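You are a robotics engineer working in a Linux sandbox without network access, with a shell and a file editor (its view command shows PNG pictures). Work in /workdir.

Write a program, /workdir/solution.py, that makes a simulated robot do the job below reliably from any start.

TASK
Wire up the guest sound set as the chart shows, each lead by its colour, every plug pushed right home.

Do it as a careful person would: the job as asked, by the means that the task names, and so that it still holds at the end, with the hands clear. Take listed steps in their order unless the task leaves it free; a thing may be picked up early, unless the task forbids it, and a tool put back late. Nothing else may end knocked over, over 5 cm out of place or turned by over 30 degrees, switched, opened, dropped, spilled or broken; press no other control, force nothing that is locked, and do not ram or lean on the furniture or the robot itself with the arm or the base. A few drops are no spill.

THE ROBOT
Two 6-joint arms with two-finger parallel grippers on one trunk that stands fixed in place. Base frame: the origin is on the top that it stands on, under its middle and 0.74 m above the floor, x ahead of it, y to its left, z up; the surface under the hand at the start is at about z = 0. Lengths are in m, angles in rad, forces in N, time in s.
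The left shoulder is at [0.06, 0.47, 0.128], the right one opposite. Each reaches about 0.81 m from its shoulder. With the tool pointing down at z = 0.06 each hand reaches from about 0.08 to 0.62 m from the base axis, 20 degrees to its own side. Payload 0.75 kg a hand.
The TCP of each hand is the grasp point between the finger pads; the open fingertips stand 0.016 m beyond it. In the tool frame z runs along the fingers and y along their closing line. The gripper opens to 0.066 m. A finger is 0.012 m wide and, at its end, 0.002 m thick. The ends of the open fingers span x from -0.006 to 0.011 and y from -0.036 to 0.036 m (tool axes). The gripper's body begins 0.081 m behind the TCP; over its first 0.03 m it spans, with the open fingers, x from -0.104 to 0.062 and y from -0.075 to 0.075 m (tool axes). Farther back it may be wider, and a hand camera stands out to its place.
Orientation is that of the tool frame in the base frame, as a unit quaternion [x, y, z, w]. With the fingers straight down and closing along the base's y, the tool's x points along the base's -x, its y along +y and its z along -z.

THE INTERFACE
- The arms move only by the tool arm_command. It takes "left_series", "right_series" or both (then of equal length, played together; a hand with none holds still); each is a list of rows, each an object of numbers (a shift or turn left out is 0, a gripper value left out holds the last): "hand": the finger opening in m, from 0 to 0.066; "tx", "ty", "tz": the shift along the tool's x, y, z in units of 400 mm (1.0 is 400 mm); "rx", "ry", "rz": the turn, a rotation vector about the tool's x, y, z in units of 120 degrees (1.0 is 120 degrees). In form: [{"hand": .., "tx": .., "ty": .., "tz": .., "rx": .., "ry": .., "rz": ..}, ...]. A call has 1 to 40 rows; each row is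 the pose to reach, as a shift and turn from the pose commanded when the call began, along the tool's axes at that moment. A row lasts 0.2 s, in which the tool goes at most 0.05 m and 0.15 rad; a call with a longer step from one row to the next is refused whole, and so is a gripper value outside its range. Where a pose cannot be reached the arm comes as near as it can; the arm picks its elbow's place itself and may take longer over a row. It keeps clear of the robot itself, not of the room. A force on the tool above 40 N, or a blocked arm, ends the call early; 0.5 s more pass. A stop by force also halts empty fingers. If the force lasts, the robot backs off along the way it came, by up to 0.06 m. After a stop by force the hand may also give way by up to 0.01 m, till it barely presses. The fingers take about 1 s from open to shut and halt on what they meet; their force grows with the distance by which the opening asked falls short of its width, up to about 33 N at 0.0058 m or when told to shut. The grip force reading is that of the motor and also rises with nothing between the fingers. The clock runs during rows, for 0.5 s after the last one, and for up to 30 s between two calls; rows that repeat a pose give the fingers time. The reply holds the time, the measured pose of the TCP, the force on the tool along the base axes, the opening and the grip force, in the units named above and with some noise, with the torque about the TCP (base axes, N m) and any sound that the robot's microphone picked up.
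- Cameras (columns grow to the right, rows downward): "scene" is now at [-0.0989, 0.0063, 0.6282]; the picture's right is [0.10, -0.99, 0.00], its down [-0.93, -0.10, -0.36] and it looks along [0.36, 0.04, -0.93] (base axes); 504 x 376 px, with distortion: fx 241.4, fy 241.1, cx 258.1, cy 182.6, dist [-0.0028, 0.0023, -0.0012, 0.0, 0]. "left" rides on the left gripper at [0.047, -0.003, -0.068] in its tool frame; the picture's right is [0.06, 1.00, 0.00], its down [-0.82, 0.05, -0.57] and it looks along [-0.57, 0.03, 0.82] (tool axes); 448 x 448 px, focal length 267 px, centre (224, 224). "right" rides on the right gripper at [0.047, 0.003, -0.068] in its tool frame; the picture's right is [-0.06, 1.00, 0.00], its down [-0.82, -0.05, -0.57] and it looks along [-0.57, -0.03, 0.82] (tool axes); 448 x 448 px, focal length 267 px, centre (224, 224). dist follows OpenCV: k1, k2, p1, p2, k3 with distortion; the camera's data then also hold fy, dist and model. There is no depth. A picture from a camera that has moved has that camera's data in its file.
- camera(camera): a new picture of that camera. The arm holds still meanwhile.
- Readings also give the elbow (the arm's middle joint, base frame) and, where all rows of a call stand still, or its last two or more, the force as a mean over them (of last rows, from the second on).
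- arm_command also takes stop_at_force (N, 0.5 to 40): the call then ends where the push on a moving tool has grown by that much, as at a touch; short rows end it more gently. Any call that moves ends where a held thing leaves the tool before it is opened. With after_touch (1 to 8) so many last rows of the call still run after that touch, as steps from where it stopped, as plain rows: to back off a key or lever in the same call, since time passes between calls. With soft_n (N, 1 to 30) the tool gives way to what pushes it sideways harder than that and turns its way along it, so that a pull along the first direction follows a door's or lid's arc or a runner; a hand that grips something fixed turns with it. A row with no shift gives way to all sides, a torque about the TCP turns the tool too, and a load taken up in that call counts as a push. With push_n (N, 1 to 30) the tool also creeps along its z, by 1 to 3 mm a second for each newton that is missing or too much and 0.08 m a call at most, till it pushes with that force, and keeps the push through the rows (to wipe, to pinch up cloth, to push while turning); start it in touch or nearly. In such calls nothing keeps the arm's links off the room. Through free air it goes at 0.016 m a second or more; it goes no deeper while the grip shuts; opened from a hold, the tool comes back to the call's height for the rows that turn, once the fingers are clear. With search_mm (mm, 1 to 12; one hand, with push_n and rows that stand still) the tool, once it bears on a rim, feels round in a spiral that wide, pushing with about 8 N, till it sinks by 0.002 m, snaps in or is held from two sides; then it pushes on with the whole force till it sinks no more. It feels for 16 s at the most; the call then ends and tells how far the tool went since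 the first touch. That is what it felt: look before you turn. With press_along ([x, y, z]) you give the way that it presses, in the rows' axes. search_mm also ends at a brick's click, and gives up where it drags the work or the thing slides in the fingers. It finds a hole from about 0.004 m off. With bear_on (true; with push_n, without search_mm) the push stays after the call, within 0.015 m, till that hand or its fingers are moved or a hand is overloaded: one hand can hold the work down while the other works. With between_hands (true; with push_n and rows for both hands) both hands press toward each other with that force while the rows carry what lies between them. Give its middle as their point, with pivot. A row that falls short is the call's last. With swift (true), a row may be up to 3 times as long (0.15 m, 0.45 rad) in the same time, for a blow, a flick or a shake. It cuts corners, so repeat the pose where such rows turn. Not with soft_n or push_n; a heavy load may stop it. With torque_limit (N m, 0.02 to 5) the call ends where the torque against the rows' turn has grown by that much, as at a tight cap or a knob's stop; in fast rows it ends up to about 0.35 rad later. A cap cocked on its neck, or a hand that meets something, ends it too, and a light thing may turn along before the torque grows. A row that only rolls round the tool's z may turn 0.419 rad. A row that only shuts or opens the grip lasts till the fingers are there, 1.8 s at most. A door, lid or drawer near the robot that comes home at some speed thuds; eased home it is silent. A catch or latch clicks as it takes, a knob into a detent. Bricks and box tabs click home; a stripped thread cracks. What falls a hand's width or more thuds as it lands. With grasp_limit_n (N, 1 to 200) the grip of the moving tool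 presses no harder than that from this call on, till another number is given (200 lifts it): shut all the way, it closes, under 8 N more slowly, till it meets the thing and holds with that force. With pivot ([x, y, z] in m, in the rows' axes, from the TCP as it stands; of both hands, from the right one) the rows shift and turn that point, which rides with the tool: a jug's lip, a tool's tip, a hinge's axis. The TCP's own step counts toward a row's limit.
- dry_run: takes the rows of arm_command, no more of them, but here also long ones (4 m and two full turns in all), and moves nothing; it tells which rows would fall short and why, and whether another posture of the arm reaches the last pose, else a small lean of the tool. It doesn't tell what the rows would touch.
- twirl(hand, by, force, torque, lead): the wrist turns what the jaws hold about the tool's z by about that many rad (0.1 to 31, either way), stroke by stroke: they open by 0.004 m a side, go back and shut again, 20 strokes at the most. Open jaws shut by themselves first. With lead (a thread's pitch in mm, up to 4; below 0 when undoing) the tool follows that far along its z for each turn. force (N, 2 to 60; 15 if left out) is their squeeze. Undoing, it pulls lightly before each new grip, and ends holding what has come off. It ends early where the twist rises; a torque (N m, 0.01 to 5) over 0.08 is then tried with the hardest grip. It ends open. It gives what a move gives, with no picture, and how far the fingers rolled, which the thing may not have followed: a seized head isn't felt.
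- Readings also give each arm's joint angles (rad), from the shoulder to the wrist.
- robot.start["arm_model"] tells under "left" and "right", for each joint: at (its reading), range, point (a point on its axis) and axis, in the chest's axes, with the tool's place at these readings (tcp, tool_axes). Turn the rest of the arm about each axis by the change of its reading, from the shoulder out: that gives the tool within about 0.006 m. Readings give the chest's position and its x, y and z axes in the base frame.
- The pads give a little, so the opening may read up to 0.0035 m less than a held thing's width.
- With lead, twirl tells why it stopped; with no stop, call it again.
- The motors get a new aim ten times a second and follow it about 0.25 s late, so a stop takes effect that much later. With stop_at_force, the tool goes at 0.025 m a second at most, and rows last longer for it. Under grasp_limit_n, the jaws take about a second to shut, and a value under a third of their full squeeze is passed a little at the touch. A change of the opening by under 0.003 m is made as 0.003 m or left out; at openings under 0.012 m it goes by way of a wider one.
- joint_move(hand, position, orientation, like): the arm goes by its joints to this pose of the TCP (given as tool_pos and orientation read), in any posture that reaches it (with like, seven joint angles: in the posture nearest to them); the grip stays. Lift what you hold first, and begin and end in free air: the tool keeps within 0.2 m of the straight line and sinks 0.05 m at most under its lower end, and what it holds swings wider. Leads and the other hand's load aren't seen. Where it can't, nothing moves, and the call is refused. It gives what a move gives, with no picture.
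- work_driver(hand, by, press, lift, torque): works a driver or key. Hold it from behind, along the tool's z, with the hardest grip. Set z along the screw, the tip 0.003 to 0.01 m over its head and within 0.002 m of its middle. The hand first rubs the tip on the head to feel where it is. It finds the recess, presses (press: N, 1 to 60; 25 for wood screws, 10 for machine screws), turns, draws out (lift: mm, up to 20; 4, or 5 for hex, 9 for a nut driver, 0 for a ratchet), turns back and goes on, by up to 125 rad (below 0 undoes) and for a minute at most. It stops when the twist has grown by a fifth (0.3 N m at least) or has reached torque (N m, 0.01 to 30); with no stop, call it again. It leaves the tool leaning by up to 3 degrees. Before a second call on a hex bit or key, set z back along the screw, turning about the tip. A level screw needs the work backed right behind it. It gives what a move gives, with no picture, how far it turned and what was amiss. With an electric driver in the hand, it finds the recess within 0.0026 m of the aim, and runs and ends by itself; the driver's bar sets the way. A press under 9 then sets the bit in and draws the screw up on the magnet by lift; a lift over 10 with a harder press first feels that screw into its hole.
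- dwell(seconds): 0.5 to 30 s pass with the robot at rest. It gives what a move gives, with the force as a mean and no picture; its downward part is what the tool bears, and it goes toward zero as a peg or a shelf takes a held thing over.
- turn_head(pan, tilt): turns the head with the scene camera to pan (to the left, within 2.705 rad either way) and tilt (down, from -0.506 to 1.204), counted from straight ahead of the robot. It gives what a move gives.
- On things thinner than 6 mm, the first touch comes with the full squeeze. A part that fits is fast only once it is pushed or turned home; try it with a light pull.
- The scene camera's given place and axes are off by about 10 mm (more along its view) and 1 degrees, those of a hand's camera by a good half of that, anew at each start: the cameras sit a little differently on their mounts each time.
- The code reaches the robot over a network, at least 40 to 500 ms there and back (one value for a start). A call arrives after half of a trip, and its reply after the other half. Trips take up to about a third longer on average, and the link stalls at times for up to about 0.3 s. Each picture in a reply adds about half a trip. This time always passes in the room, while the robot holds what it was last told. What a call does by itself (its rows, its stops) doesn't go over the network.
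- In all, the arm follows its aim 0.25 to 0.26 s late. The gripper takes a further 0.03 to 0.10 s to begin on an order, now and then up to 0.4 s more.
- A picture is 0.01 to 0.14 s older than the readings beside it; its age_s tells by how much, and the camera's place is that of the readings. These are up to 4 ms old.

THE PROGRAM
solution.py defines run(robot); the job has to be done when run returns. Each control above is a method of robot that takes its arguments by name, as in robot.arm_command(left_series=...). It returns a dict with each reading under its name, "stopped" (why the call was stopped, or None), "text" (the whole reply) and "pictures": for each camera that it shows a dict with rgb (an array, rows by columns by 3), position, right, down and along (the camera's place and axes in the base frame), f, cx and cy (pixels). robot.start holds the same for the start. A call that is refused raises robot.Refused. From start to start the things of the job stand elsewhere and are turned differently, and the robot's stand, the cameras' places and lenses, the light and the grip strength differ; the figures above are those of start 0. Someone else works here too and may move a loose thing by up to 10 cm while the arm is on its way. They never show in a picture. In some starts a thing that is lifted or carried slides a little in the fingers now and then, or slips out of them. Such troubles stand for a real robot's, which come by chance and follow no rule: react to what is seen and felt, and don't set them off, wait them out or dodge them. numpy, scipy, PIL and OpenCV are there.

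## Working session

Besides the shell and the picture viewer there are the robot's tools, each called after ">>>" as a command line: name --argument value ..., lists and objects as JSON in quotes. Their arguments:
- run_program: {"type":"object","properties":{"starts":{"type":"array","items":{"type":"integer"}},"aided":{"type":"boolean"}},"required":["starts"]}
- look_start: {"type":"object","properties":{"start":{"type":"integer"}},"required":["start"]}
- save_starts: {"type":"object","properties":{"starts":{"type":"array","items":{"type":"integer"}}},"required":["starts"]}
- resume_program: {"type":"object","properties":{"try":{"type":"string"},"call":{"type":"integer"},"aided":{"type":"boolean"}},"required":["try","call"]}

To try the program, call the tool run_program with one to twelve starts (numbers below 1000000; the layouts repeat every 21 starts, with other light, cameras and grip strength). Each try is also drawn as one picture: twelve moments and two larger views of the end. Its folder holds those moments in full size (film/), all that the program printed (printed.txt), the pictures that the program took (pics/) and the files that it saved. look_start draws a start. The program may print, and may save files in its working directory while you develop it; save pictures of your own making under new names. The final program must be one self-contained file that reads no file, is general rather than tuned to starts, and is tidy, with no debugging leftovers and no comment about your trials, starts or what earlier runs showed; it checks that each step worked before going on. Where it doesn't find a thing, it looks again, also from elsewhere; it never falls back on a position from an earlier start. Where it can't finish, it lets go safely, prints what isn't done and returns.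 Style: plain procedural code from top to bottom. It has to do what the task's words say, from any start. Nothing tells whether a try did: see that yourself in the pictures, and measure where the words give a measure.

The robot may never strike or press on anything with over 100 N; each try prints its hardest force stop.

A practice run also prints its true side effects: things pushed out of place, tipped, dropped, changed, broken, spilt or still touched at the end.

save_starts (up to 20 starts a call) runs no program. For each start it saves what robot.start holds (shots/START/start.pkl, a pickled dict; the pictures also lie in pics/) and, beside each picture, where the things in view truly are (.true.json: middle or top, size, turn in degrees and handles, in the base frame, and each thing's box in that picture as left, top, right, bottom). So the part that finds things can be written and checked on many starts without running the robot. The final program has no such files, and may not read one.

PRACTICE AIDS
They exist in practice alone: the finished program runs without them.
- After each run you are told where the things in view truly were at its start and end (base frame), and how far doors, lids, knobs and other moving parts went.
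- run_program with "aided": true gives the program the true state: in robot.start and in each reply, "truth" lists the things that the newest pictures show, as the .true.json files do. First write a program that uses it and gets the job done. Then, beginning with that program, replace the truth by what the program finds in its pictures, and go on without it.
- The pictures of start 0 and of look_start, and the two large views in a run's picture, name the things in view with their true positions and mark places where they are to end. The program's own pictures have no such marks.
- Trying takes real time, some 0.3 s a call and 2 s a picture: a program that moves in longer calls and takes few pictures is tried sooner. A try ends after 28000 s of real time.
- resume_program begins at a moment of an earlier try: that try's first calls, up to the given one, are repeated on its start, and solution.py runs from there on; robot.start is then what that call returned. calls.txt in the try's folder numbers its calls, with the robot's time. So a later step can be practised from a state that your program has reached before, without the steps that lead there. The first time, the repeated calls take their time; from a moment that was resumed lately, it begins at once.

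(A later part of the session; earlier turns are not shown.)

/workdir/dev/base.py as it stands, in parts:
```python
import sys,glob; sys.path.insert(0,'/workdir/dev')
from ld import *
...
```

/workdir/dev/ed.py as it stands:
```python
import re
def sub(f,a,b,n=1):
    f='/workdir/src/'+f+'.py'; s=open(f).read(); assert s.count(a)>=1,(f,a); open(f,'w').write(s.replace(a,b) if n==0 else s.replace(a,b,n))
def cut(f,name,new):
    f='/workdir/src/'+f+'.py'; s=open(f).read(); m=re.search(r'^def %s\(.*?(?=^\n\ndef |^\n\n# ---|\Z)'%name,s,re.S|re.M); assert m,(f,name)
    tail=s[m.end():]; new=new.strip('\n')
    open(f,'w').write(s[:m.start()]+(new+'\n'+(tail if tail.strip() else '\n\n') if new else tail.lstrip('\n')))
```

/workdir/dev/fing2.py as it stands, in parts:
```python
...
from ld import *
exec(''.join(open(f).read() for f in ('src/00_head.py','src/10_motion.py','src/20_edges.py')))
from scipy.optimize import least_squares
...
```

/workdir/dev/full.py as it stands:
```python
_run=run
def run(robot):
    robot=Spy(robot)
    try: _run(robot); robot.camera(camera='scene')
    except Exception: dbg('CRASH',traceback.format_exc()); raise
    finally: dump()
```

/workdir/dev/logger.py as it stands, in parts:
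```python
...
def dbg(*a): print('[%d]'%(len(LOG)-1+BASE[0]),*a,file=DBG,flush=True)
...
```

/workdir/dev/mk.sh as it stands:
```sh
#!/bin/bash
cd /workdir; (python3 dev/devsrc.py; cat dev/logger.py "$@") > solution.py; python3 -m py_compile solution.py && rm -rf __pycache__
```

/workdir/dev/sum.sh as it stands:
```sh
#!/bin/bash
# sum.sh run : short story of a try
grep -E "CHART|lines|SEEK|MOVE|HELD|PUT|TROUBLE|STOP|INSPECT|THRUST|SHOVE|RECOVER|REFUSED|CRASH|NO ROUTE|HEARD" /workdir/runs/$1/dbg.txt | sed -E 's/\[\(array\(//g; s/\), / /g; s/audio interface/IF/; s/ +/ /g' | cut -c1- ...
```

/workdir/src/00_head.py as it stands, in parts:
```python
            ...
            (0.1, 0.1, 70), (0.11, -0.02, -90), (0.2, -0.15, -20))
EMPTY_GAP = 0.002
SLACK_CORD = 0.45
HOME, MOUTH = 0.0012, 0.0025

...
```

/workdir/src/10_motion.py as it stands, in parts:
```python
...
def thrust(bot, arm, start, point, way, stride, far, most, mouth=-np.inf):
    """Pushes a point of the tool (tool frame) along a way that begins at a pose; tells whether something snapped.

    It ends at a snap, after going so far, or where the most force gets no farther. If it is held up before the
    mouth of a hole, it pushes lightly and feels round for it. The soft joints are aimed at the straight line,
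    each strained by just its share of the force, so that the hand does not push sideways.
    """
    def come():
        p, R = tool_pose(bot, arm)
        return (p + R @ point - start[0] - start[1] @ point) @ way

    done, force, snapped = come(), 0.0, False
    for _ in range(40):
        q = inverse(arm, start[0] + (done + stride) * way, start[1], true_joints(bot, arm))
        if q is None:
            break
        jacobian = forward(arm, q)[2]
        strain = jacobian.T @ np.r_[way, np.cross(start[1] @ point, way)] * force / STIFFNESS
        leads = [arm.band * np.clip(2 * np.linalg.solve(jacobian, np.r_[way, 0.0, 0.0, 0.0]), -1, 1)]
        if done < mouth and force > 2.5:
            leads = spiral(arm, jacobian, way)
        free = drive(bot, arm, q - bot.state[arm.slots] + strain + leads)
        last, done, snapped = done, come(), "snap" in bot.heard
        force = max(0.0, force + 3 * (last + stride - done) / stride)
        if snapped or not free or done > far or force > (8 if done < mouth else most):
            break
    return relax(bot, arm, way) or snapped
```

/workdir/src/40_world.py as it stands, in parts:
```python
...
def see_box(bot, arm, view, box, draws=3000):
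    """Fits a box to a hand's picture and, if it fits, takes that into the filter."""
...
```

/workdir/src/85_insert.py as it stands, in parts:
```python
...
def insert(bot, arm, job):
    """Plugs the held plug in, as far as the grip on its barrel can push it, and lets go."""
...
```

View /workdir/runs/033_start100/film.png

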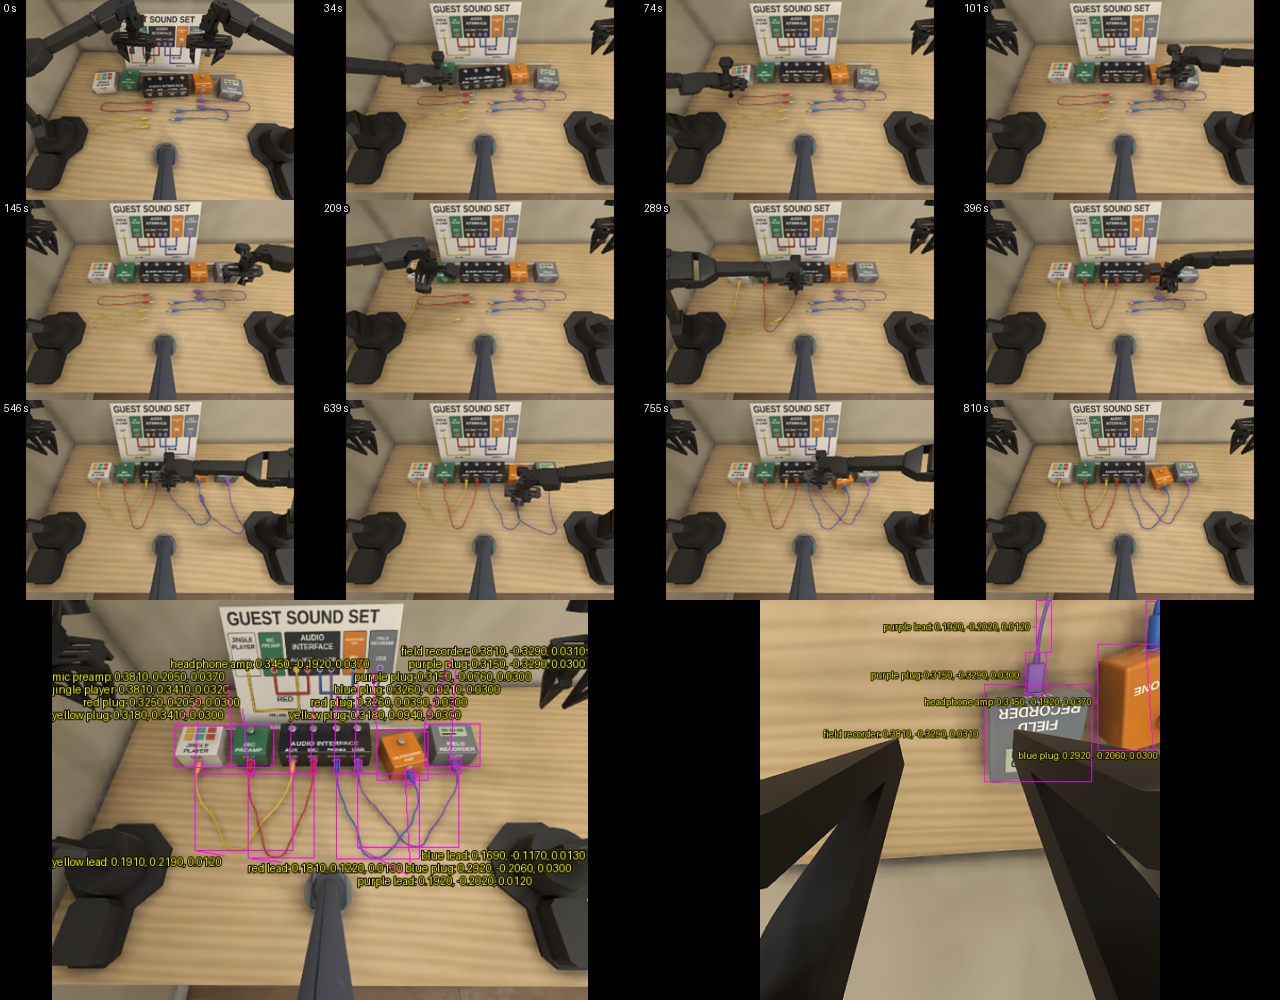

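```bash
cd /workdir; python3 - <<'E'
import glob,re
for f in sorted(glob.glob('runs/02[5678]*/dbg.txt')+glob.glob('runs/03[13]*/dbg.txt')):
    L=open(f).read().split('\n')
    snap={}; cur=None
    for i,l in enumerate(L):
        m=re.search(r'CONNECT (.*)',l)
        if m: cur=m.group(1)
        if 'HEARD snap' in l: snap[cur]=snap.get(cur,0)+1
        m=re.search(r'INSPECT .* True out (\S+) (\(\d+, \d+\))(.*)',l)
        if m and (float(m.group(1))>0.75 or not snap.get(cur)):
            print(f[5:-8],l.split()[0],cur,'out',m.group(1),'snaps',snap.get(cur,0),re.sub(r'array|\(|\)','',m.group(3))[:90])
E
```

```text
026_start28 [421] purple field recorder out 0.8 snaps 1  [[ 415., -321.,   30.], -93.0, 90] [[ 481., -322.,   31.], -90.0, 0]
026_start30 [246] yellow jingle player out 6.0 snaps 0  [[360., 403.,  30.], -83.0, 91] [[429., 407.,  32.], -88.0, 0]
026_start32 [163] red mic preamp out 1.6 snaps 0  [[324., 193.,  30.], -90.0, 90] [[381., 193.,  37.], -90.0, 0]
026_start32 [759] red mic preamp out 1.8 snaps 0  [[324., 193.,  30.], -90.0, 90] [[381., 193.,  37.], -90.0, 0]
027_start11 [148] yellow jingle player out 3.4 snaps 0  [[314., 337.,  30.], -90.0, 91] [[381., 337.,  32.], -90.0, 0]
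027_start16 [299] purple field recorder out 0.9 snaps 1  [[ 315., -327.,   30.], -90.0, 89] [[ 381., -328.,   31.], -90.0, 0]
027_start37 [288] purple field recorder out 1.2 snaps 1  [[ 314., -329.,   30.], -89.0, 90] [[ 381., -329.,   31.], -90.0, 0]
027_start37 [438] purple field recorder out 1.1 snaps 1  [[ 315., -328.,   30.], -90.0, 91] [[ 381., -329.,   31.], -90.0, 0]
027_start40 [174] red mic preamp out 1.6 snaps 0  [[323., 208.,  30.], -91.0, 89] [[380., 207.,  37.], -91.0, 0]
027_start8 [394] blue audio interface out 0.8 snaps 1  [[375., -28.,  30.], -90.0, 91] [[431.,   2.,  39.], -90.0, 0]
027_start8 [447] blue audio interface out 0.9 snaps 1  [[375., -28.,  30.], -90.0, 90] [[431.,   2.,  39.], -90.0, 0]
028_start525015 [328] purple field recorder out 1.4 snaps 1  [] []
028_start73507 [415] red audio interface out 0.8 snaps 1  [] []
033_start1009 [136] yellow jingle player out 1.2 snaps 1  [] []
033_start807 [227] red audio interface out 0.8 snaps 1  [] []
033_start807 [434] red audio interface out 0.9 snaps 1  [] []
```

```bash
cd /workdir; cat > /tmp/e.py <<'E'
import sys; sys.path.insert(0,'/workdir/dev')
from ed import *
sub('10_motion','''force > (8 if done < mouth else most):''','''force > (8 if done < mouth else most) or np.linalg.norm(arm.force) > HARDEST:''')
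sub('00_head','''EMPTY_GAP = 0.002
''','''EMPTY_GAP = 0.002
HARDEST = 33.0
''')
E
python3 /tmp/e.py; python3 dev/lint.py; dev/mk.sh dev/full.py; cat > dev/story.sh <<'E'
#!/bin/bash
cd /workdir; for d in runs/$1_*; do echo == $d $(cat $d/printed.txt) puts $(grep -c PUT $d/dbg.txt) pinch $(grep -c PINCH $d/dbg.txt); grep -E "TROUBLE|SHOVE|STOP|NO ROUTE|THRUST F|REFUSED|CRASH|see_box.*False" $d/dbg.txt | cut -c1-130 | grep -v "hand on something"; done
E
chmod +x dev/story.sh
```

```text
unused top ['run']
attrs never read {None}
lines 1512 longest 128 over130 0
```

>>> run_program --starts '[1312,1413,1514,1615,1716,1817,1918,2019,2221,2322,2219,2437]'

```text
start 1312: the program ran to its end; ended at 673 s after 436 calls; force stops 0; side effects: none; picture: runs/034_start1312/film.png
truly, at the start (base frame, m): yellow lead middle [0.128, 0.184, 0.003]; yellow plug middle [0.078, 0.049, 0.006], turned 168.0 degrees; yellow plug middle [0.119, 0.04, 0.006], turned 168.0 degrees; red lead middle [0.231, 0.249, 0.003]; red plug middle [0.223, 0.098, 0.007], turned -175.0 degrees; red plug middle [0.265, 0.101, 0.007], turned -175.0 degrees; blue lead middle [0.241, -0.229, 0.003]; blue plug middle [0.209, -0.08, 0.007], turned 4.0 degrees; blue plug middle [0.251, -0.077, 0.007], turned 4.0 degrees; purple lead middle [0.108, -0.174, 0.003]; purple plug middle [0.128, -0.034, 0.006], turned -16.0 degrees; purple plug middle [0.168, -0.046, 0.006], turned -16.0 degrees; mic preamp middle [0.38, 0.205, 0.037], turned -90.0 degrees; headphone amp middle [0.356, -0.185, 0.037], turned -92.0 degrees; audio interface middle [0.348, 0.017, 0.039], turned -87.0 degrees; jingle player middle [0.373, 0.336, 0.032], turned -94.0 degrees
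truly, at the end (base frame, m): yellow lead middle [0.188, 0.219, 0.014]; yellow plug middle [0.318, 0.101, 0.03], turned -90.0 degrees; yellow plug middle [0.318, 0.334, 0.03], turned -90.0 degrees; red lead middle [0.181, 0.127, 0.012]; red plug middle [0.326, 0.046, 0.03], turned -90.0 degrees; red plug middle [0.326, 0.205, 0.03], turned -90.0 degrees; blue lead middle [0.191, -0.121, 0.014]; blue plug middle [0.326, -0.015, 0.03], turned -90.0 degrees; blue plug middle [0.326, -0.186, 0.03], turned -90.0 degrees; purple lead middle [0.191, -0.186, 0.012]; purple plug middle [0.315, -0.07, 0.03], turned -90.0 degrees; purple plug middle [0.316, -0.316, 0.03], turned -90.0 degrees; jingle player middle [0.381, 0.334, 0.032], turned -90.0 degrees; field recorder middle [0.381, -0.316, 0.031], turned -90.0 degrees; mic preamp middle [0.381, 0.205, 0.037], turned -90.0 degrees; headphone amp middle [0.381, -0.186, 0.037], turned -90.0 degrees

start 1413: the program ran to its end; ended at 706 s after 502 calls; force stops 0; side effects: none; picture: runs/034_start1413/film.png
truly, at the start (base frame, m): yellow lead middle [0.228, 0.192, 0.003]; yellow plug middle [0.199, 0.064, 0.006], turned 154.0 degrees; yellow plug middle [0.236, 0.046, 0.006], turned 154.0 degrees; red lead middle [0.256, 0.329, 0.003]; red plug middle [0.253, 0.182, 0.007], turned 178.0 degrees; red plug middle [0.295, 0.181, 0.007], turned 178.0 degrees; blue lead middle [0.232, -0.186, 0.003]; blue plug middle [0.217, -0.035, 0.007], turned -2.0 degrees; blue plug middle [0.259, -0.037, 0.007], turned -2.0 degrees; purple lead middle [0.144, -0.119, 0.003]; purple plug middle [0.108, 0.018, 0.006], turned 6.0 degrees; purple plug middle [0.15, 0.022, 0.006], turned 6.0 degrees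; jingle player middle [0.38, 0.435, 0.032], turned -90.0 degrees; mic preamp middle [0.355, 0.309, 0.037], turned -81.0 degrees; field recorder middle [0.361, -0.2, 0.031], turned -91.0 degrees; wiring chart middle [0.544, 0.105, 0.139], turned -91.0 degrees
truly, at the end (base frame, m): yellow lead middle [0.193, 0.297, 0.013]; yellow plug middle [0.318, 0.195, 0.03], turned -90.0 degrees; yellow plug middle [0.318, 0.435, 0.03], turned -90.0 degrees; red lead middle [0.188, 0.237, 0.014]; red plug middle [0.326, 0.14, 0.03], turned -90.0 degrees; red plug middle [0.325, 0.311, 0.03], turned -90.0 degrees; blue lead middle [0.181, 0.001, 0.013]; blue plug middle [0.326, 0.08, 0.03], turned -90.0 degrees; blue plug middle [0.326, -0.075, 0.03], turned -90.0 degrees; purple lead middle [0.188, -0.088, 0.012]; purple plug middle [0.315, 0.025, 0.03], turned -90.0 degrees; purple plug middle [0.315, -0.199, 0.03], turned -91.0 degrees; jingle player middle [0.381, 0.435, 0.032], turned -90.0 degrees; mic preamp middle [0.38, 0.311, 0.037], turned -90.0 degrees; field recorder middle [0.381, -0.198, 0.031], turned -90.0 degrees; audio interface middle [0.381, 0.11, 0.039], turned -90.0 degrees

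start 1514: the program ran to its end; ended at 584 s after 468 calls; force stops 0; side effects: none; picture: runs/034_start1514/film.png
truly, at the start (base frame, m): yellow lead middle [0.225, 0.239, 0.003]; yellow plug middle [0.256, 0.098, 0.006], turned -159.0 degrees; yellow plug middle [0.295, 0.113, 0.006], turned -159.0 degrees; red lead middle [0.349, 0.284, 0.003]; red plug middle [0.361, 0.135, 0.007], turned -173.0 degrees; red plug middle [0.403, 0.14, 0.007], turned -173.0 degrees; blue lead middle [0.319, -0.12, 0.003]; blue plug middle [0.331, 0.032, 0.007], turned -13.0 degrees; blue plug middle [0.372, 0.022, 0.007], turned -12.0 degrees; purple lead middle [0.237, -0.194, 0.003]; purple plug middle [0.232, -0.052, 0.006], turned -6.0 degrees; purple plug middle [0.273, -0.057, 0.006], turned -6.0 degrees; mic preamp middle [0.448, 0.25, 0.037], turned -99.0 degrees; headphone amp middle [0.469, -0.127, 0.037], turned -81.0 degrees; audio interface middle [0.48, 0.06, 0.039], turned -90.0 degrees; jingle player middle [0.446, 0.384, 0.032], turned -98.0 degrees
truly, at the end (base frame, m): yellow lead middle [0.289, 0.263, 0.013]; yellow plug middle [0.418, 0.145, 0.03], turned -90.0 degrees; yellow plug middle [0.418, 0.38, 0.03], turned -90.0 degrees; red lead middle [0.293, 0.17, 0.013]; red plug middle [0.426, 0.246, 0.03], turned -90.0 degrees; red plug middle [0.426, 0.09, 0.03], turned -90.0 degrees; blue lead middle [0.28, -0.047, 0.013]; blue plug middle [0.426, 0.03, 0.03], turned -90.0 degrees; blue plug middle [0.425, -0.124, 0.03], turned -90.0 degrees; purple lead middle [0.289, -0.145, 0.012]; purple plug middle [0.415, -0.025, 0.03], turned -90.0 degrees; purple plug middle [0.415, -0.262, 0.03], turned -90.0 degrees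; jingle player middle [0.481, 0.38, 0.032], turned -90.0 degrees; field recorder middle [0.481, -0.262, 0.031], turned -90.0 degrees; mic preamp middle [0.481, 0.246, 0.037], turned -90.0 degrees; headphone amp middle [0.481, -0.124, 0.037], turned -90.0 degrees

start 1615: the program ran to its end; ended at 680 s after 478 calls; force stops 0; side effects: none; picture: runs/034_start1615/film.png
truly, at the start (base frame, m): yellow lead middle [0.19, 0.209, 0.004]; yellow plug middle [0.102, 0.095, 0.006], turned 150.0 degrees; yellow plug middle [0.138, 0.075, 0.006], turned 152.0 degrees; red lead middle [0.253, 0.261, 0.004]; red plug middle [0.232, 0.115, 0.007], turned 175.0 degrees; red plug middle [0.27, 0.107, 0.007], turned -180.0 degrees; blue lead middle [0.211, -0.218, 0.003]; blue plug middle [0.21, -0.066, 0.007], turned -7.0 degrees; blue plug middle [0.252, -0.072, 0.007], turned -7.0 degrees; purple lead middle [0.14, -0.178, 0.003]; purple plug middle [0.095, -0.044, 0.006], turned 10.0 degrees; purple plug middle [0.136, -0.037, 0.006], turned 10.0 degrees; mic preamp middle [0.358, 0.21, 0.037], turned -97.0 degrees; headphone amp middle [0.376, -0.173, 0.037], turned -89.0 degrees; audio interface middle [0.355, 0.018, 0.039], turned -84.0 degrees; jingle player middle [0.373, 0.336, 0.032], turned -89.0 degrees
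truly, at the end (base frame, m): yellow lead middle [0.212, 0.232, 0.022]; yellow plug middle [0.318, 0.106, 0.03], turned -90.0 degrees; yellow plug middle [0.318, 0.336, 0.03], turned -89.0 degrees; red lead middle [0.232, 0.2, 0.018]; red plug middle [0.326, 0.051, 0.03], turned -90.0 degrees; red plug middle [0.325, 0.208, 0.03], turned -90.0 degrees; blue lead middle [0.19, -0.112, 0.014]; blue plug middle [0.326, -0.009, 0.03], turned -90.0 degrees; blue plug middle [0.326, -0.172, 0.03], turned -90.0 degrees; purple lead middle [0.189, -0.175, 0.012]; purple plug middle [0.315, -0.064, 0.03], turned -90.0 degrees; purple plug middle [0.316, -0.3, 0.03], turned -90.0 degrees; jingle player middle [0.381, 0.336, 0.032], turned -90.0 degrees; field recorder middle [0.381, -0.3, 0.031], turned -90.0 degrees; mic preamp middle [0.38, 0.208, 0.037], turned -90.0 degrees; headphone amp middle [0.381, -0.172, 0.037], turned -90.0 degrees

start 1716: the program ran to its end; ended at 627 s after 431 calls; force stops 0; side effects: none; picture: runs/034_start1716/film.png
truly, at the start (base frame, m): yellow lead middle [0.128, 0.241, 0.003]; yellow plug middle [0.102, 0.1, 0.006], turned 178.0 degrees; yellow plug middle [0.143, 0.098, 0.006], turned 178.0 degrees; red lead middle [0.226, 0.307, 0.003]; red plug middle [0.216, 0.156, 0.007], turned -176.0 degrees; red plug middle [0.257, 0.159, 0.007], turned -176.0 degrees; blue lead middle [0.208, -0.204, 0.003]; blue plug middle [0.198, -0.05, 0.007], turned -14.0 degrees; blue plug middle [0.239, -0.06, 0.007], turned -14.0 degrees; purple lead middle [0.077, -0.259, 0.003]; purple plug middle [0.128, -0.128, 0.006], turned -30.0 degrees; purple plug middle [0.165, -0.149, 0.006], turned -30.0 degrees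; headphone amp middle [0.346, -0.191, 0.037], turned -92.0 degrees; mic preamp middle [0.363, 0.205, 0.037], turned -91.0 degrees; audio interface middle [0.361, 0.018, 0.039], turned -86.0 degrees; field recorder middle [0.365, -0.323, 0.031], turned -96.0 degrees
truly, at the end (base frame, m): yellow lead middle [0.188, 0.218, 0.012]; yellow plug middle [0.318, 0.104, 0.03], turned -90.0 degrees; yellow plug middle [0.318, 0.33, 0.03], turned -90.0 degrees; red lead middle [0.181, 0.127, 0.013]; red plug middle [0.326, 0.049, 0.03], turned -90.0 degrees; red plug middle [0.325, 0.204, 0.03], turned -90.0 degrees; blue lead middle [0.183, -0.109, 0.013]; blue plug middle [0.326, -0.011, 0.03], turned -90.0 degrees; blue plug middle [0.325, -0.191, 0.03], turned -90.0 degrees; purple lead middle [0.193, -0.197, 0.012]; purple plug middle [0.315, -0.066, 0.03], turned -90.0 degrees; purple plug middle [0.315, -0.325, 0.03], turned -90.0 degrees; jingle player middle [0.381, 0.33, 0.032], turned -90.0 degrees; field recorder middle [0.381, -0.325, 0.031], turned -90.0 degrees; mic preamp middle [0.381, 0.204, 0.037], turned -90.0 degrees; headphone amp middle [0.381, -0.191, 0.037], turned -90.0 degrees

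start 1817: the program ran to its end; ended at 673 s after 479 calls; force stops 0; side effects: none; picture: runs/034_start1817/film.png
truly, at the start (base frame, m): yellow lead middle [0.103, 0.204, 0.003]; yellow plug middle [0.1, 0.06, 0.006], turned -173.0 degrees; yellow plug middle [0.141, 0.065, 0.006], turned -173.0 degrees; red lead middle [0.26, 0.219, 0.003]; red plug middle [0.214, 0.074, 0.007], turned 171.0 degrees; red plug middle [0.255, 0.067, 0.007], turned 171.0 degrees; blue lead middle [0.235, -0.183, 0.004]; blue plug middle [0.2, -0.038, 0.007], turned 11.0 degrees; blue plug middle [0.242, -0.03, 0.007], turned 11.0 degrees; purple lead middle [0.191, -0.238, 0.003]; purple plug middle [0.11, -0.122, 0.006], turned 27.0 degrees; purple plug middle [0.147, -0.103, 0.006], turned 27.0 degrees; mic preamp middle [0.358, 0.196, 0.037], turned -88.0 degrees; audio interface middle [0.346, 0.008, 0.039], turned -96.0 degrees; headphone amp middle [0.373, -0.182, 0.037], turned -86.0 degrees; wiring chart middle [0.537, 0.036, 0.139], turned -88.0 degrees
truly, at the end (base frame, m): yellow lead middle [0.189, 0.211, 0.012]; yellow plug middle [0.318, 0.097, 0.03], turned -90.0 degrees; yellow plug middle [0.318, 0.337, 0.03], turned -90.0 degrees; red lead middle [0.19, 0.142, 0.014]; red plug middle [0.326, 0.042, 0.03], turned -90.0 degrees; red plug middle [0.325, 0.196, 0.03], turned -90.0 degrees; blue lead middle [0.181, -0.094, 0.013]; blue plug middle [0.326, -0.018, 0.03], turned -90.0 degrees; blue plug middle [0.325, -0.181, 0.03], turned -89.0 degrees; purple lead middle [0.19, -0.194, 0.012]; purple plug middle [0.315, -0.073, 0.03], turned -90.0 degrees; purple plug middle [0.315, -0.313, 0.03], turned -90.0 degrees; jingle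 player middle [0.381, 0.337, 0.032], turned -90.0 degrees; field recorder middle [0.38, -0.313, 0.031], turned -90.0 degrees; mic preamp middle [0.381, 0.196, 0.037], turned -90.0 degrees; headphone amp middle [0.381, -0.181, 0.037], turned -90.0 degrees

start 1918: the program ran to its end; ended at 654 s after 424 calls; force stops 0; side effects: none; picture: runs/034_start1918/film.png
truly, at the start (base frame, m): yellow lead middle [0.142, 0.188, 0.003]; yellow plug middle [0.189, 0.052, 0.006], turned -152.0 degrees; yellow plug middle [0.226, 0.071, 0.006], turned -152.0 degrees; red lead middle [0.345, 0.276, 0.003]; red plug middle [0.325, 0.126, 0.007], turned -180.0 degrees; red plug middle [0.367, 0.126, 0.007], turned -180.0 degrees; blue lead middle [0.314, -0.194, 0.003]; blue plug middle [0.352, -0.047, 0.007], turned -22.0 degrees; blue plug middle [0.391, -0.063, 0.007], turned -22.0 degrees; purple lead middle [0.192, -0.251, 0.003]; purple plug middle [0.232, -0.115, 0.006], turned -25.0 degrees; purple plug middle [0.27, -0.133, 0.006], turned -25.0 degrees; mic preamp middle [0.464, 0.209, 0.037], turned -84.0 degrees; headphone amp middle [0.467, -0.172, 0.037], turned -90.0 degrees; audio interface middle [0.48, 0.01, 0.039], turned -90.0 degrees; field recorder middle [0.458, -0.311, 0.031], turned -106.0 degrees
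truly, at the end (base frame, m): yellow lead middle [0.292, 0.219, 0.012]; yellow plug middle [0.418, 0.095, 0.03], turned -90.0 degrees; yellow plug middle [0.418, 0.354, 0.03], turned -90.0 degrees; red lead middle [0.292, 0.146, 0.014]; red plug middle [0.425, 0.04, 0.03], turned -90.0 degrees; red plug middle [0.426, 0.209, 0.03], turned -90.0 degrees; blue lead middle [0.281, -0.095, 0.013]; blue plug middle [0.426, -0.02, 0.03], turned -90.0 degrees; blue plug middle [0.426, -0.173, 0.03], turned -90.0 degrees; purple lead middle [0.291, -0.2, 0.013]; purple plug middle [0.416, -0.075, 0.03], turned -90.0 degrees; purple plug middle [0.416, -0.322, 0.03], turned -90.0 degrees; jingle player middle [0.481, 0.354, 0.032], turned -90.0 degrees; field recorder middle [0.481, -0.322, 0.031], turned -90.0 degrees; mic preamp middle [0.481, 0.209, 0.037], turned -90.0 degrees; headphone amp middle [0.481, -0.173, 0.037], turned -90.0 degrees

start 2019: the program ran to its end; ended at 557 s after 437 calls; force stops 0; side effects: none; picture: runs/034_start2019/film.png
truly, at the start (base frame, m): yellow lead middle [0.091, 0.228, 0.003]; yellow plug middle [0.088, 0.083, 0.006], turned -173.0 degrees; yellow plug middle [0.13, 0.089, 0.006], turned -173.0 degrees; red lead middle [0.233, 0.299, 0.003]; red plug middle [0.223, 0.147, 0.007], turned -176.0 degrees; red plug middle [0.265, 0.15, 0.007], turned -176.0 degrees; blue lead middle [0.189, -0.112, 0.003]; blue plug middle [0.175, 0.03, 0.007], turned -13.0 degrees; blue plug middle [0.22, 0.043, 0.007], turned -4.0 degrees; purple lead middle [0.077, -0.186, 0.003]; purple plug middle [0.133, -0.051, 0.006], turned -28.0 degrees; purple plug middle [0.178, -0.092, 0.006], turned -31.0 degrees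; mic preamp middle [0.356, 0.259, 0.037], turned -85.0 degrees; headphone amp middle [0.372, -0.141, 0.037], turned -99.0 degrees; jingle player middle [0.373, 0.395, 0.032], turned -88.0 degrees; audio interface middle [0.38, 0.06, 0.039], turned -90.0 degrees
truly, at the end (base frame, m): yellow lead middle [0.191, 0.263, 0.012]; yellow plug middle [0.318, 0.145, 0.03], turned -90.0 degrees; yellow plug middle [0.317, 0.394, 0.03], turned -90.0 degrees; red lead middle [0.19, 0.194, 0.014]; red plug middle [0.325, 0.09, 0.03], turned -90.0 degrees; red plug middle [0.325, 0.259, 0.03], turned -90.0 degrees; blue lead middle [0.182, -0.057, 0.013]; blue plug middle [0.326, 0.03, 0.03], turned -90.0 degrees; blue plug middle [0.326, -0.145, 0.03], turned -90.0 degrees; purple lead middle [0.19, -0.147, 0.013]; purple plug middle [0.315, -0.025, 0.03], turned -90.0 degrees; purple plug middle [0.316, -0.266, 0.03], turned -90.0 degrees; jingle player middle [0.381, 0.395, 0.032], turned -90.0 degrees; field recorder middle [0.381, -0.265, 0.031], turned -90.0 degrees; mic preamp middle [0.381, 0.259, 0.037], turned -90.0 degrees; headphone amp middle [0.381, -0.145, 0.037], turned -90.0 degrees

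start 2221: the program ran to its end; ended at 637 s after 474 calls; force stops 0; side effects: none; picture: runs/034_start2221/film.png
truly, at the start (base frame, m): yellow lead middle [0.124, 0.243, 0.003]; yellow plug middle [0.127, 0.099, 0.006], turned -170.0 degrees; yellow plug middle [0.168, 0.106, 0.006], turned -170.0 degrees; red lead middle [0.228, 0.233, 0.003]; red plug middle [0.214, 0.082, 0.007], turned -177.0 degrees; red plug middle [0.256, 0.084, 0.007], turned -177.0 degrees; blue lead middle [0.2, -0.196, 0.004]; blue plug middle [0.167, -0.042, 0.007], turned 7.0 degrees; blue plug middle [0.21, -0.051, 0.007], turned 5.0 degrees; purple lead middle [0.253, -0.315, 0.003]; purple plug middle [0.237, -0.177, 0.006], turned -8.0 degrees; purple plug middle [0.278, -0.175, 0.006], turned 0.0 degrees; mic preamp middle [0.38, 0.205, 0.037], turned -90.0 degrees; headphone amp middle [0.37, -0.18, 0.037], turned -86.0 degrees; audio interface middle [0.343, 0.01, 0.039], turned -86.0 degrees; jingle player middle [0.359, 0.339, 0.032], turned -83.0 degrees
truly, at the end (base frame, m): yellow lead middle [0.191, 0.218, 0.013]; yellow plug middle [0.318, 0.094, 0.03], turned -90.0 degrees; yellow plug middle [0.318, 0.341, 0.03], turned -90.0 degrees; red lead middle [0.181, 0.121, 0.013]; red plug middle [0.326, 0.039, 0.03], turned -90.0 degrees; red plug middle [0.325, 0.205, 0.03], turned -90.0 degrees; blue lead middle [0.181, -0.114, 0.013]; blue plug middle [0.326, -0.021, 0.03], turned -90.0 degrees; blue plug middle [0.321, -0.195, 0.03], turned -82.0 degrees; purple lead middle [0.192, -0.203, 0.013]; purple plug middle [0.316, -0.076, 0.03], turned -90.0 degrees; purple plug middle [0.315, -0.329, 0.03], turned -90.0 degrees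; jingle player middle [0.381, 0.341, 0.032], turned -90.0 degrees; field recorder middle [0.381, -0.329, 0.031], turned -90.0 degrees; mic preamp middle [0.381, 0.205, 0.037], turned -90.0 degrees; headphone amp middle [0.375, -0.187, 0.037], turned -82.0 degrees

start 2322: the program ran to its end; ended at 569 s after 443 calls; force stops 0; side effects: none; picture: runs/034_start2322/film.png
truly, at the start (base frame, m): yellow lead middle [0.129, 0.25, 0.003]; yellow plug middle [0.134, 0.106, 0.006], turned -170.0 degrees; yellow plug middle [0.175, 0.113, 0.006], turned -170.0 degrees; red lead middle [0.231, 0.188, 0.003]; red plug middle [0.248, 0.038, 0.007], turned -166.0 degrees; red plug middle [0.288, 0.048, 0.007], turned -165.0 degrees; blue lead middle [0.217, -0.299, 0.003]; blue plug middle [0.23, -0.148, 0.007], turned -13.0 degrees; blue plug middle [0.272, -0.157, 0.007], turned -13.0 degrees; purple lead middle [0.107, -0.198, 0.003]; purple plug middle [0.096, -0.057, 0.006], turned -4.0 degrees; purple plug middle [0.138, -0.061, 0.006], turned -4.0 degrees; headphone amp middle [0.359, -0.178, 0.037], turned -99.0 degrees; mic preamp middle [0.322, 0.21, 0.037], turned -88.0 degrees; audio interface middle [0.379, 0.014, 0.039], turned -90.0 degrees; field recorder middle [0.346, -0.313, 0.031], turned -108.0 degrees
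truly, at the end (base frame, m): yellow lead middle [0.189, 0.218, 0.012]; yellow plug middle [0.318, 0.099, 0.03], turned -90.0 degrees; yellow plug middle [0.317, 0.336, 0.03], turned -90.0 degrees; red lead middle [0.182, 0.127, 0.013]; red plug middle [0.326, 0.044, 0.03], turned -90.0 degrees; red plug middle [0.326, 0.212, 0.03], turned -90.0 degrees; blue lead middle [0.191, -0.12, 0.014]; blue plug middle [0.326, -0.016, 0.03], turned -90.0 degrees; blue plug middle [0.326, -0.179, 0.03], turned -90.0 degrees; purple lead middle [0.191, -0.189, 0.012]; purple plug middle [0.316, -0.071, 0.03], turned -90.0 degrees; purple plug middle [0.315, -0.323, 0.03], turned -91.0 degrees; jingle player middle [0.381, 0.336, 0.032], turned -90.0 degrees; field recorder middle [0.381, -0.324, 0.031], turned -90.0 degrees; mic preamp middle [0.381, 0.212, 0.037], turned -90.0 degrees; headphone amp middle [0.381, -0.179, 0.037], turned -90.0 degrees

start 2219: the program ran to its end; ended at 833 s after 561 calls; force stops 0; side effects: none; picture: runs/034_start2219/film.png
truly, at the start (base frame, m): yellow lead middle [0.159, 0.226, 0.003]; yellow plug middle [0.14, 0.083, 0.006], turned -179.0 degrees; yellow plug middle [0.182, 0.084, 0.006], turned -179.0 degrees; red lead middle [0.253, 0.255, 0.003]; red plug middle [0.22, 0.107, 0.007], turned 175.0 degrees; red plug middle [0.261, 0.103, 0.007], turned 175.0 degrees; blue lead middle [0.181, -0.188, 0.004]; blue plug middle [0.214, -0.041, 0.007], turned -15.0 degrees; blue plug middle [0.253, -0.054, 0.007], turned -21.0 degrees; purple lead middle [0.124, -0.131, 0.004]; purple plug middle [0.078, 0.003, 0.006], turned 11.0 degrees; purple plug middle [0.12, 0.01, 0.006], turned 7.0 degrees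; mic preamp middle [0.333, 0.211, 0.037], turned -79.0 degrees; headphone amp middle [0.344, -0.188, 0.037], turned -83.0 degrees; audio interface middle [0.354, 0.015, 0.039], turned -85.0 degrees; wiring chart middle [0.542, 0.006, 0.139], turned -89.0 degrees
truly, at the end (base frame, m): yellow lead middle [0.19, 0.223, 0.012]; yellow plug middle [0.318, 0.101, 0.03], turned -90.0 degrees; yellow plug middle [0.318, 0.344, 0.03], turned -90.0 degrees; red lead middle [0.181, 0.129, 0.013]; red plug middle [0.326, 0.046, 0.03], turned -90.0 degrees; red plug middle [0.325, 0.215, 0.03], turned -90.0 degrees; blue lead middle [0.289, -0.151, 0.021]; blue plug middle [0.326, -0.014, 0.03], turned -89.0 degrees; blue plug middle [0.326, -0.187, 0.03], turned 90.0 degrees; purple lead middle [0.272, -0.213, 0.023]; purple plug middle [0.316, -0.069, 0.03], turned -90.0 degrees; purple plug middle [0.315, -0.322, 0.03], turned -90.0 degrees; jingle player middle [0.381, 0.344, 0.032], turned -90.0 degrees; field recorder middle [0.381, -0.322, 0.031], turned -90.0 degrees; mic preamp middle [0.381, 0.216, 0.037], turned -90.0 degrees; headphone amp middle [0.381, -0.187, 0.037], turned -90.0 degrees

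start 2437: the program ran to its end; ended at 905 s after 545 calls; force stops 4, the hardest at 47 N; side effects: none; picture: runs/034_start2437/film.png
truly, at the start (base frame, m): yellow lead middle [0.225, 0.295, 0.003]; yellow plug middle [0.145, 0.176, 0.006], turned 155.0 degrees; yellow plug middle [0.183, 0.158, 0.006], turned 155.0 degrees; red lead middle [0.288, 0.298, 0.035]; red plug middle [0.233, 0.164, 0.007], turned 171.0 degrees; red plug middle [0.275, 0.158, 0.007], turned 171.0 degrees; blue lead middle [0.17, -0.26, 0.003]; blue plug middle [0.238, -0.124, 0.007], turned -35.0 degrees; blue plug middle [0.273, -0.148, 0.007], turned -35.0 degrees; purple lead middle [0.084, -0.223, 0.003]; purple plug middle [0.103, -0.083, 0.006], turned -16.0 degrees; purple plug middle [0.143, -0.094, 0.006], turned -16.0 degrees; headphone amp middle [0.368, -0.179, 0.037], turned -91.0 degrees; mic preamp middle [0.367, 0.203, 0.037], turned -95.0 degrees; audio interface middle [0.38, 0.01, 0.039], turned -90.0 degrees; wiring chart middle [0.542, 0.01, 0.139], turned -90.0 degrees
truly, at the end (base frame, m): yellow lead middle [0.184, 0.195, 0.013]; yellow plug middle [0.318, 0.095, 0.03], turned -90.0 degrees; yellow plug middle [0.316, 0.295, 0.03], turned -89.0 degrees; red lead middle [0.246, 0.187, 0.023]; red plug middle [0.326, 0.04, 0.03], turned -90.0 degrees; red plug middle [0.318, 0.173, 0.03], turned -77.0 degrees; blue lead middle [0.181, -0.102, 0.014]; blue plug middle [0.326, -0.02, 0.03], turned -90.0 degrees; blue plug middle [0.326, -0.18, 0.03], turned -90.0 degrees; purple lead middle [0.19, -0.196, 0.012]; purple plug middle [0.315, -0.075, 0.03], turned -90.0 degrees; purple plug middle [0.316, -0.315, 0.03],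 turned -90.0 degrees; field recorder middle [0.381, -0.315, 0.031], turned -90.0 degrees; jingle player middle [0.381, 0.296, 0.032], turned -90.0 degrees; mic preamp middle [0.372, 0.185, 0.037], turned -77.0 degrees; headphone amp middle [0.381, -0.179, 0.037], turned -90.0 degrees
```

```bash
cd /workdir; dev/story.sh 034; dev/sum.sh 034_start2437 150 | sed -n 1,75p
```

```text
== runs/034_start1312 puts 0 pinch 0
== runs/034_start1413 puts 2 pinch 0
[406] STOP stopped in row 2 (right hand): the arm was blocked; the commanded pose is now the measured one
[407]   THRUST False
[455] STOP stopped in row 2 (right hand): the arm was blocked; the commanded pose is now the measured one
[456]   THRUST False
[457] see_box audio interface False ((16, 20), (0, 0), (0, 0)) 0.7 [332.  112.4   0.4]
[465] SHOVE
[477] STOP stopped in row 2 (right hand): the arm was blocked; the commanded pose is now the measured one
[478]   THRUST False
== runs/034_start1514 puts 1 pinch 0
[146] TROUBLE in steer the red plug has slid in the fingers
[458] see_box field recorder False ((57, 76), (3, 3), (0, 0)) 0.6 [ 431.9 -265.6    0.5]
== runs/034_start1615 puts 1 pinch 0
[295] SHOVE
[308]   THRUST False
[446]   THRUST False
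[447] see_box audio interface False ((14, 19), (1, 1), (0, 0)) 0.9 [331.4  18.   -0.1]
== runs/034_start1716 puts 0 pinch 0
== runs/034_start1817 puts 1 pinch 0
[316] see_box field recorder False ((52, 64), (2, 4), (0, 0)) 1.7 [ 331.  -310.4    0.9]
[357]   THRUST False
== runs/034_start1918 puts 0 pinch 0
== runs/034_start2019 puts 0 pinch 0
== runs/034_start2219 puts 3 pinch 0
[332] TROUBLE in close_on the fingers missed the blue plug
[346] STOP stopped in row 4 (right hand): the held thing left the tool; the commanded pose is now the measured one
[346] TROUBLE in grab the blue plug did not come up
[360] STOP stopped in row 3 (right hand): the held thing left the tool; the commanded pose is now the measured one
[360] TROUBLE in grab the blue plug did not come up
[374] STOP stopped in row 3 (right hand): the held thing left the tool; the commanded pose is now the measured one
[374] TROUBLE in grab the blue plug did not come up
[488] TROUBLE in steer the blue plug has slid in the fingers
== runs/034_start2221 puts 2 pinch 0
[466] see_box headphone amp False ((29, 70), (0, 15), (0, 0)) 3.9 [ 325.  -182.2    0.5]
== runs/034_start2322 puts 0 pinch 0
[400]   THRUST False
[401] see_box audio interface False ((16, 20), (2, 2), (0, 0)) 1.4 [324.7  14.8   0.5]
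== runs/034_start2437 puts 2 pinch 0
[226] STOP stopped in row 8 (left hand): the held thing left the tool; the commanded pose is now the measured one
[226] TROUBLE in travel the left arm was stopped on its way
[244] STOP stopped in row 1 (left hand): the force on the tool passed its limit at 46 N (the readings are from after the 
[258] STOP stopped in row 9 (left hand): the force on the tool passed its limit at 41 N (the readings are from after the 
[258] TROUBLE in grab the yellow plug did not come up
[259] STOP stopped in row 9 (left hand): the force on the tool passed its limit at 40 N (the readings are from after the 
[259] TROUBLE in travel the left arm was stopped on its way
[275] STOP stopped in row 8 (left hand): the force on the tool passed its limit at 47 N (the readings are from after the 
[275] TROUBLE in travel the left arm was stopped on its way
[443] see_box jingle player False ((28, 61), (0, 17), (0, 0)) 2.8 [326.2 331.4  -0.7]
[445] see_box jingle player False ((37, 49), (7, 15), (0, 0)) 4.2 [326.2 331.4  -0.7]
[473] see_box mic preamp False ((27, 62), (0, 15), (0, 0)) 1.9 [327.3 199.4  -0.9]
[6] lines [(-73, 0.24 (-6, 0.22 (-75, 0.31 (1, 0.22 (111, 0.23 (67, 0.22 (95, 0.16 (65, 0.22)]
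[6] CHART [('yellow', 'jingl', 'OUT', 'l' ('red', 'mic p', 'OUT', 'l' ('red', 'audio', 'MIC', 'l' ('yellow', 'audio', 'AUX', 'l' ('purple', 'field', '
[36] STOP stopped in row 2 (left hand): the arm was blocked (hand on something outside); the commanded pose is now the m
[88] INSPECT yellow jingle player False out 3.0 (4, 66) [] []
[90] SEEK yellow jingle player [171.9 144.4 2.6] h-116 p-1
[98] HELD st -16.1 dep 4.8 tilt 13.7 yaw -0.3 roll 0.0 gap 10.5 True
[120] HEARD snap
[121] THRUST True
[125] INSPECT yellow jingle player True out -0.8 (66, 66) [] []
[127] INSPECT red mic preamp False out 12.8 (3, 66) [] []
[129] SEEK red mic preamp [279.1 161.7 3. ] h-113 p-1
[137] HELD st -23.4 dep 4.7 tilt 6.4 yaw -0.1 roll 0.0 gap 12.4 True
[163] HEARD snap
[164] THRUST True
[168] INSPECT red mic preamp True out -0.5 (66, 66) [] []
[170] INSPECT red IF False out 11.3 (5, 66) [] []
[172] SEEK red IF [235.7 186.2 2.7] h-115 p-0
[182] HELD st -19.0 dep 3.9 tilt 13.1 yaw 1.0 roll 0.0 gap 12.7 True
[205] HEARD snap
[206] THRUST True
[210] INSPECT red IF True out -0.3 (66, 66) [] []
[212] INSPECT yellow IF False out 10.8 (6, 66) [] []
[214] SEEK yellow IF [326.8 304.2 16.2] h15 p2
[225] HELD st -14.0 dep -0.9 tilt 24.0 yaw 0.3 roll -0.0 gap 10.5 False
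[226] STOP stopped in row 8 (left hand): the held thing left the tool; the commanded pose is now the measured one
[226] TROUBLE in travel the left arm was stopped on its way
[226] RECOVER the left arm was stopped on its way
[230] INSPECT yellow IF False out 10.7 (6, 66) [] []
[232] SEEK yellow IF [250.3 271.7 13.1] h18 p-0
[242] HELD st -10.3 dep 5.5 tilt 22.4 yaw 0.2 roll 0.0 gap 10.5 False
[244] STOP stopped in row 1 (left hand): the force on the tool passed its limit at 46 N (the readings are from after the 
[246] PUT DOWN [209.2 221.2 26. ]
[249] SEEK yellow IF [210.3 224.2 16.9] h24 p0
[252] grasp MOVE st -5 gap 18 tilt 15 lean 0 floor 0.3 turn 0 cords 453
[258] STOP stopped in row 9 (left hand): the force on the tool passed its limit at 41 N (the readings are from after the 
[258] TROUBLE in grab the yellow plug did not come up
[258] RECOVER the yellow plug did not come up
[259] STOP stopped in row 9 (left hand): the force on the tool passed its limit at 40 N (the readings are from after the 
[259] TROUBLE in travel the left arm was stopped on its way
[263] INSPECT yellow IF False out 10.9 (5, 66) [] []
[265] SEEK yellow IF [252.9 250.2 14.6] h18 p-1
[274] HELD st -17.1 dep 2.9 tilt 18.4 yaw 0.2 roll 0.0 gap 10.5 True
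[275] STOP stopped in row 8 (left hand): the force on the tool passed its limit at 47 N (the readings are from after the 
[275] TROUBLE in travel the left arm was stopped on its way
[275] RECOVER the left arm was stopped on its way
[279] PUT DOWN [261.9 278.4 10.2]
[282] INSPECT purple field recorder False out 4.5 (0, 62) [] []
[284] SEEK purple field recorder [140.2 -74.6 1.8] h74 p1
[292] HELD st -17.9 dep 4.2 tilt 15.1 yaw -0.1 roll 0.3 gap 16.7 True
[309] HEARD snap
[310] THRUST True
[314] INSPECT purple field recorder True out 0.3 (62, 62) [] []
[316] INSPECT blue headphone amp False out 15.0 (0, 65) [] []
[318] SEEK blue headphone amp [ 270.4 -139.7 2.3] h56 p-1
[328] HELD st -20.6 dep 4.9 tilt 11.7 yaw -0.2 roll 0.0 gap 12.4 True
[354] HEARD snap
[355] THRUST True
[359] INSPECT blue headphone amp True out -0.6 (63, 63) [] []
[361] INSPECT blue IF False out 11.9 (0, 66) [] []
[363] SEEK blue IF [ 246.3 -112.5 3.2] h40 p-1
[371] HELD st -17.9 dep 5.0 tilt 11.7 yaw -0.5 roll -0.0 gap 12.7 True
[394] HEARD snap
[395] THRUST True
[399] INSPECT blue IF True out -0.1 (63, 63) [] []
[401] INSPECT purple IF False out 4.5 (0, 62) [] []
[406] SEEK purple IF [101.1 -67.1 2.1] h74 p-1
[417] HELD st -21.2 dep 2.0 tilt 14.3 yaw -1.9 roll 0.0 gap 17.0 True
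[435] HEARD snap
[436] THRUST True
[440] INSPECT purple IF True out 0.4 (62, 62) [] []
[450] INSPECT yellow jingle player True out 1.6 (66, 66) [] []
[471] INSPECT yellow jingle player True out 1.2 (66, 66) [] []
[475] INSPECT red mic preamp True out -0.3 (65, 65) [] []
[477] INSPECT red IF True out -0.2 (66, 66) [] []
[479] INSPECT yellow IF False out 11.1 (5, 66) [] []
```

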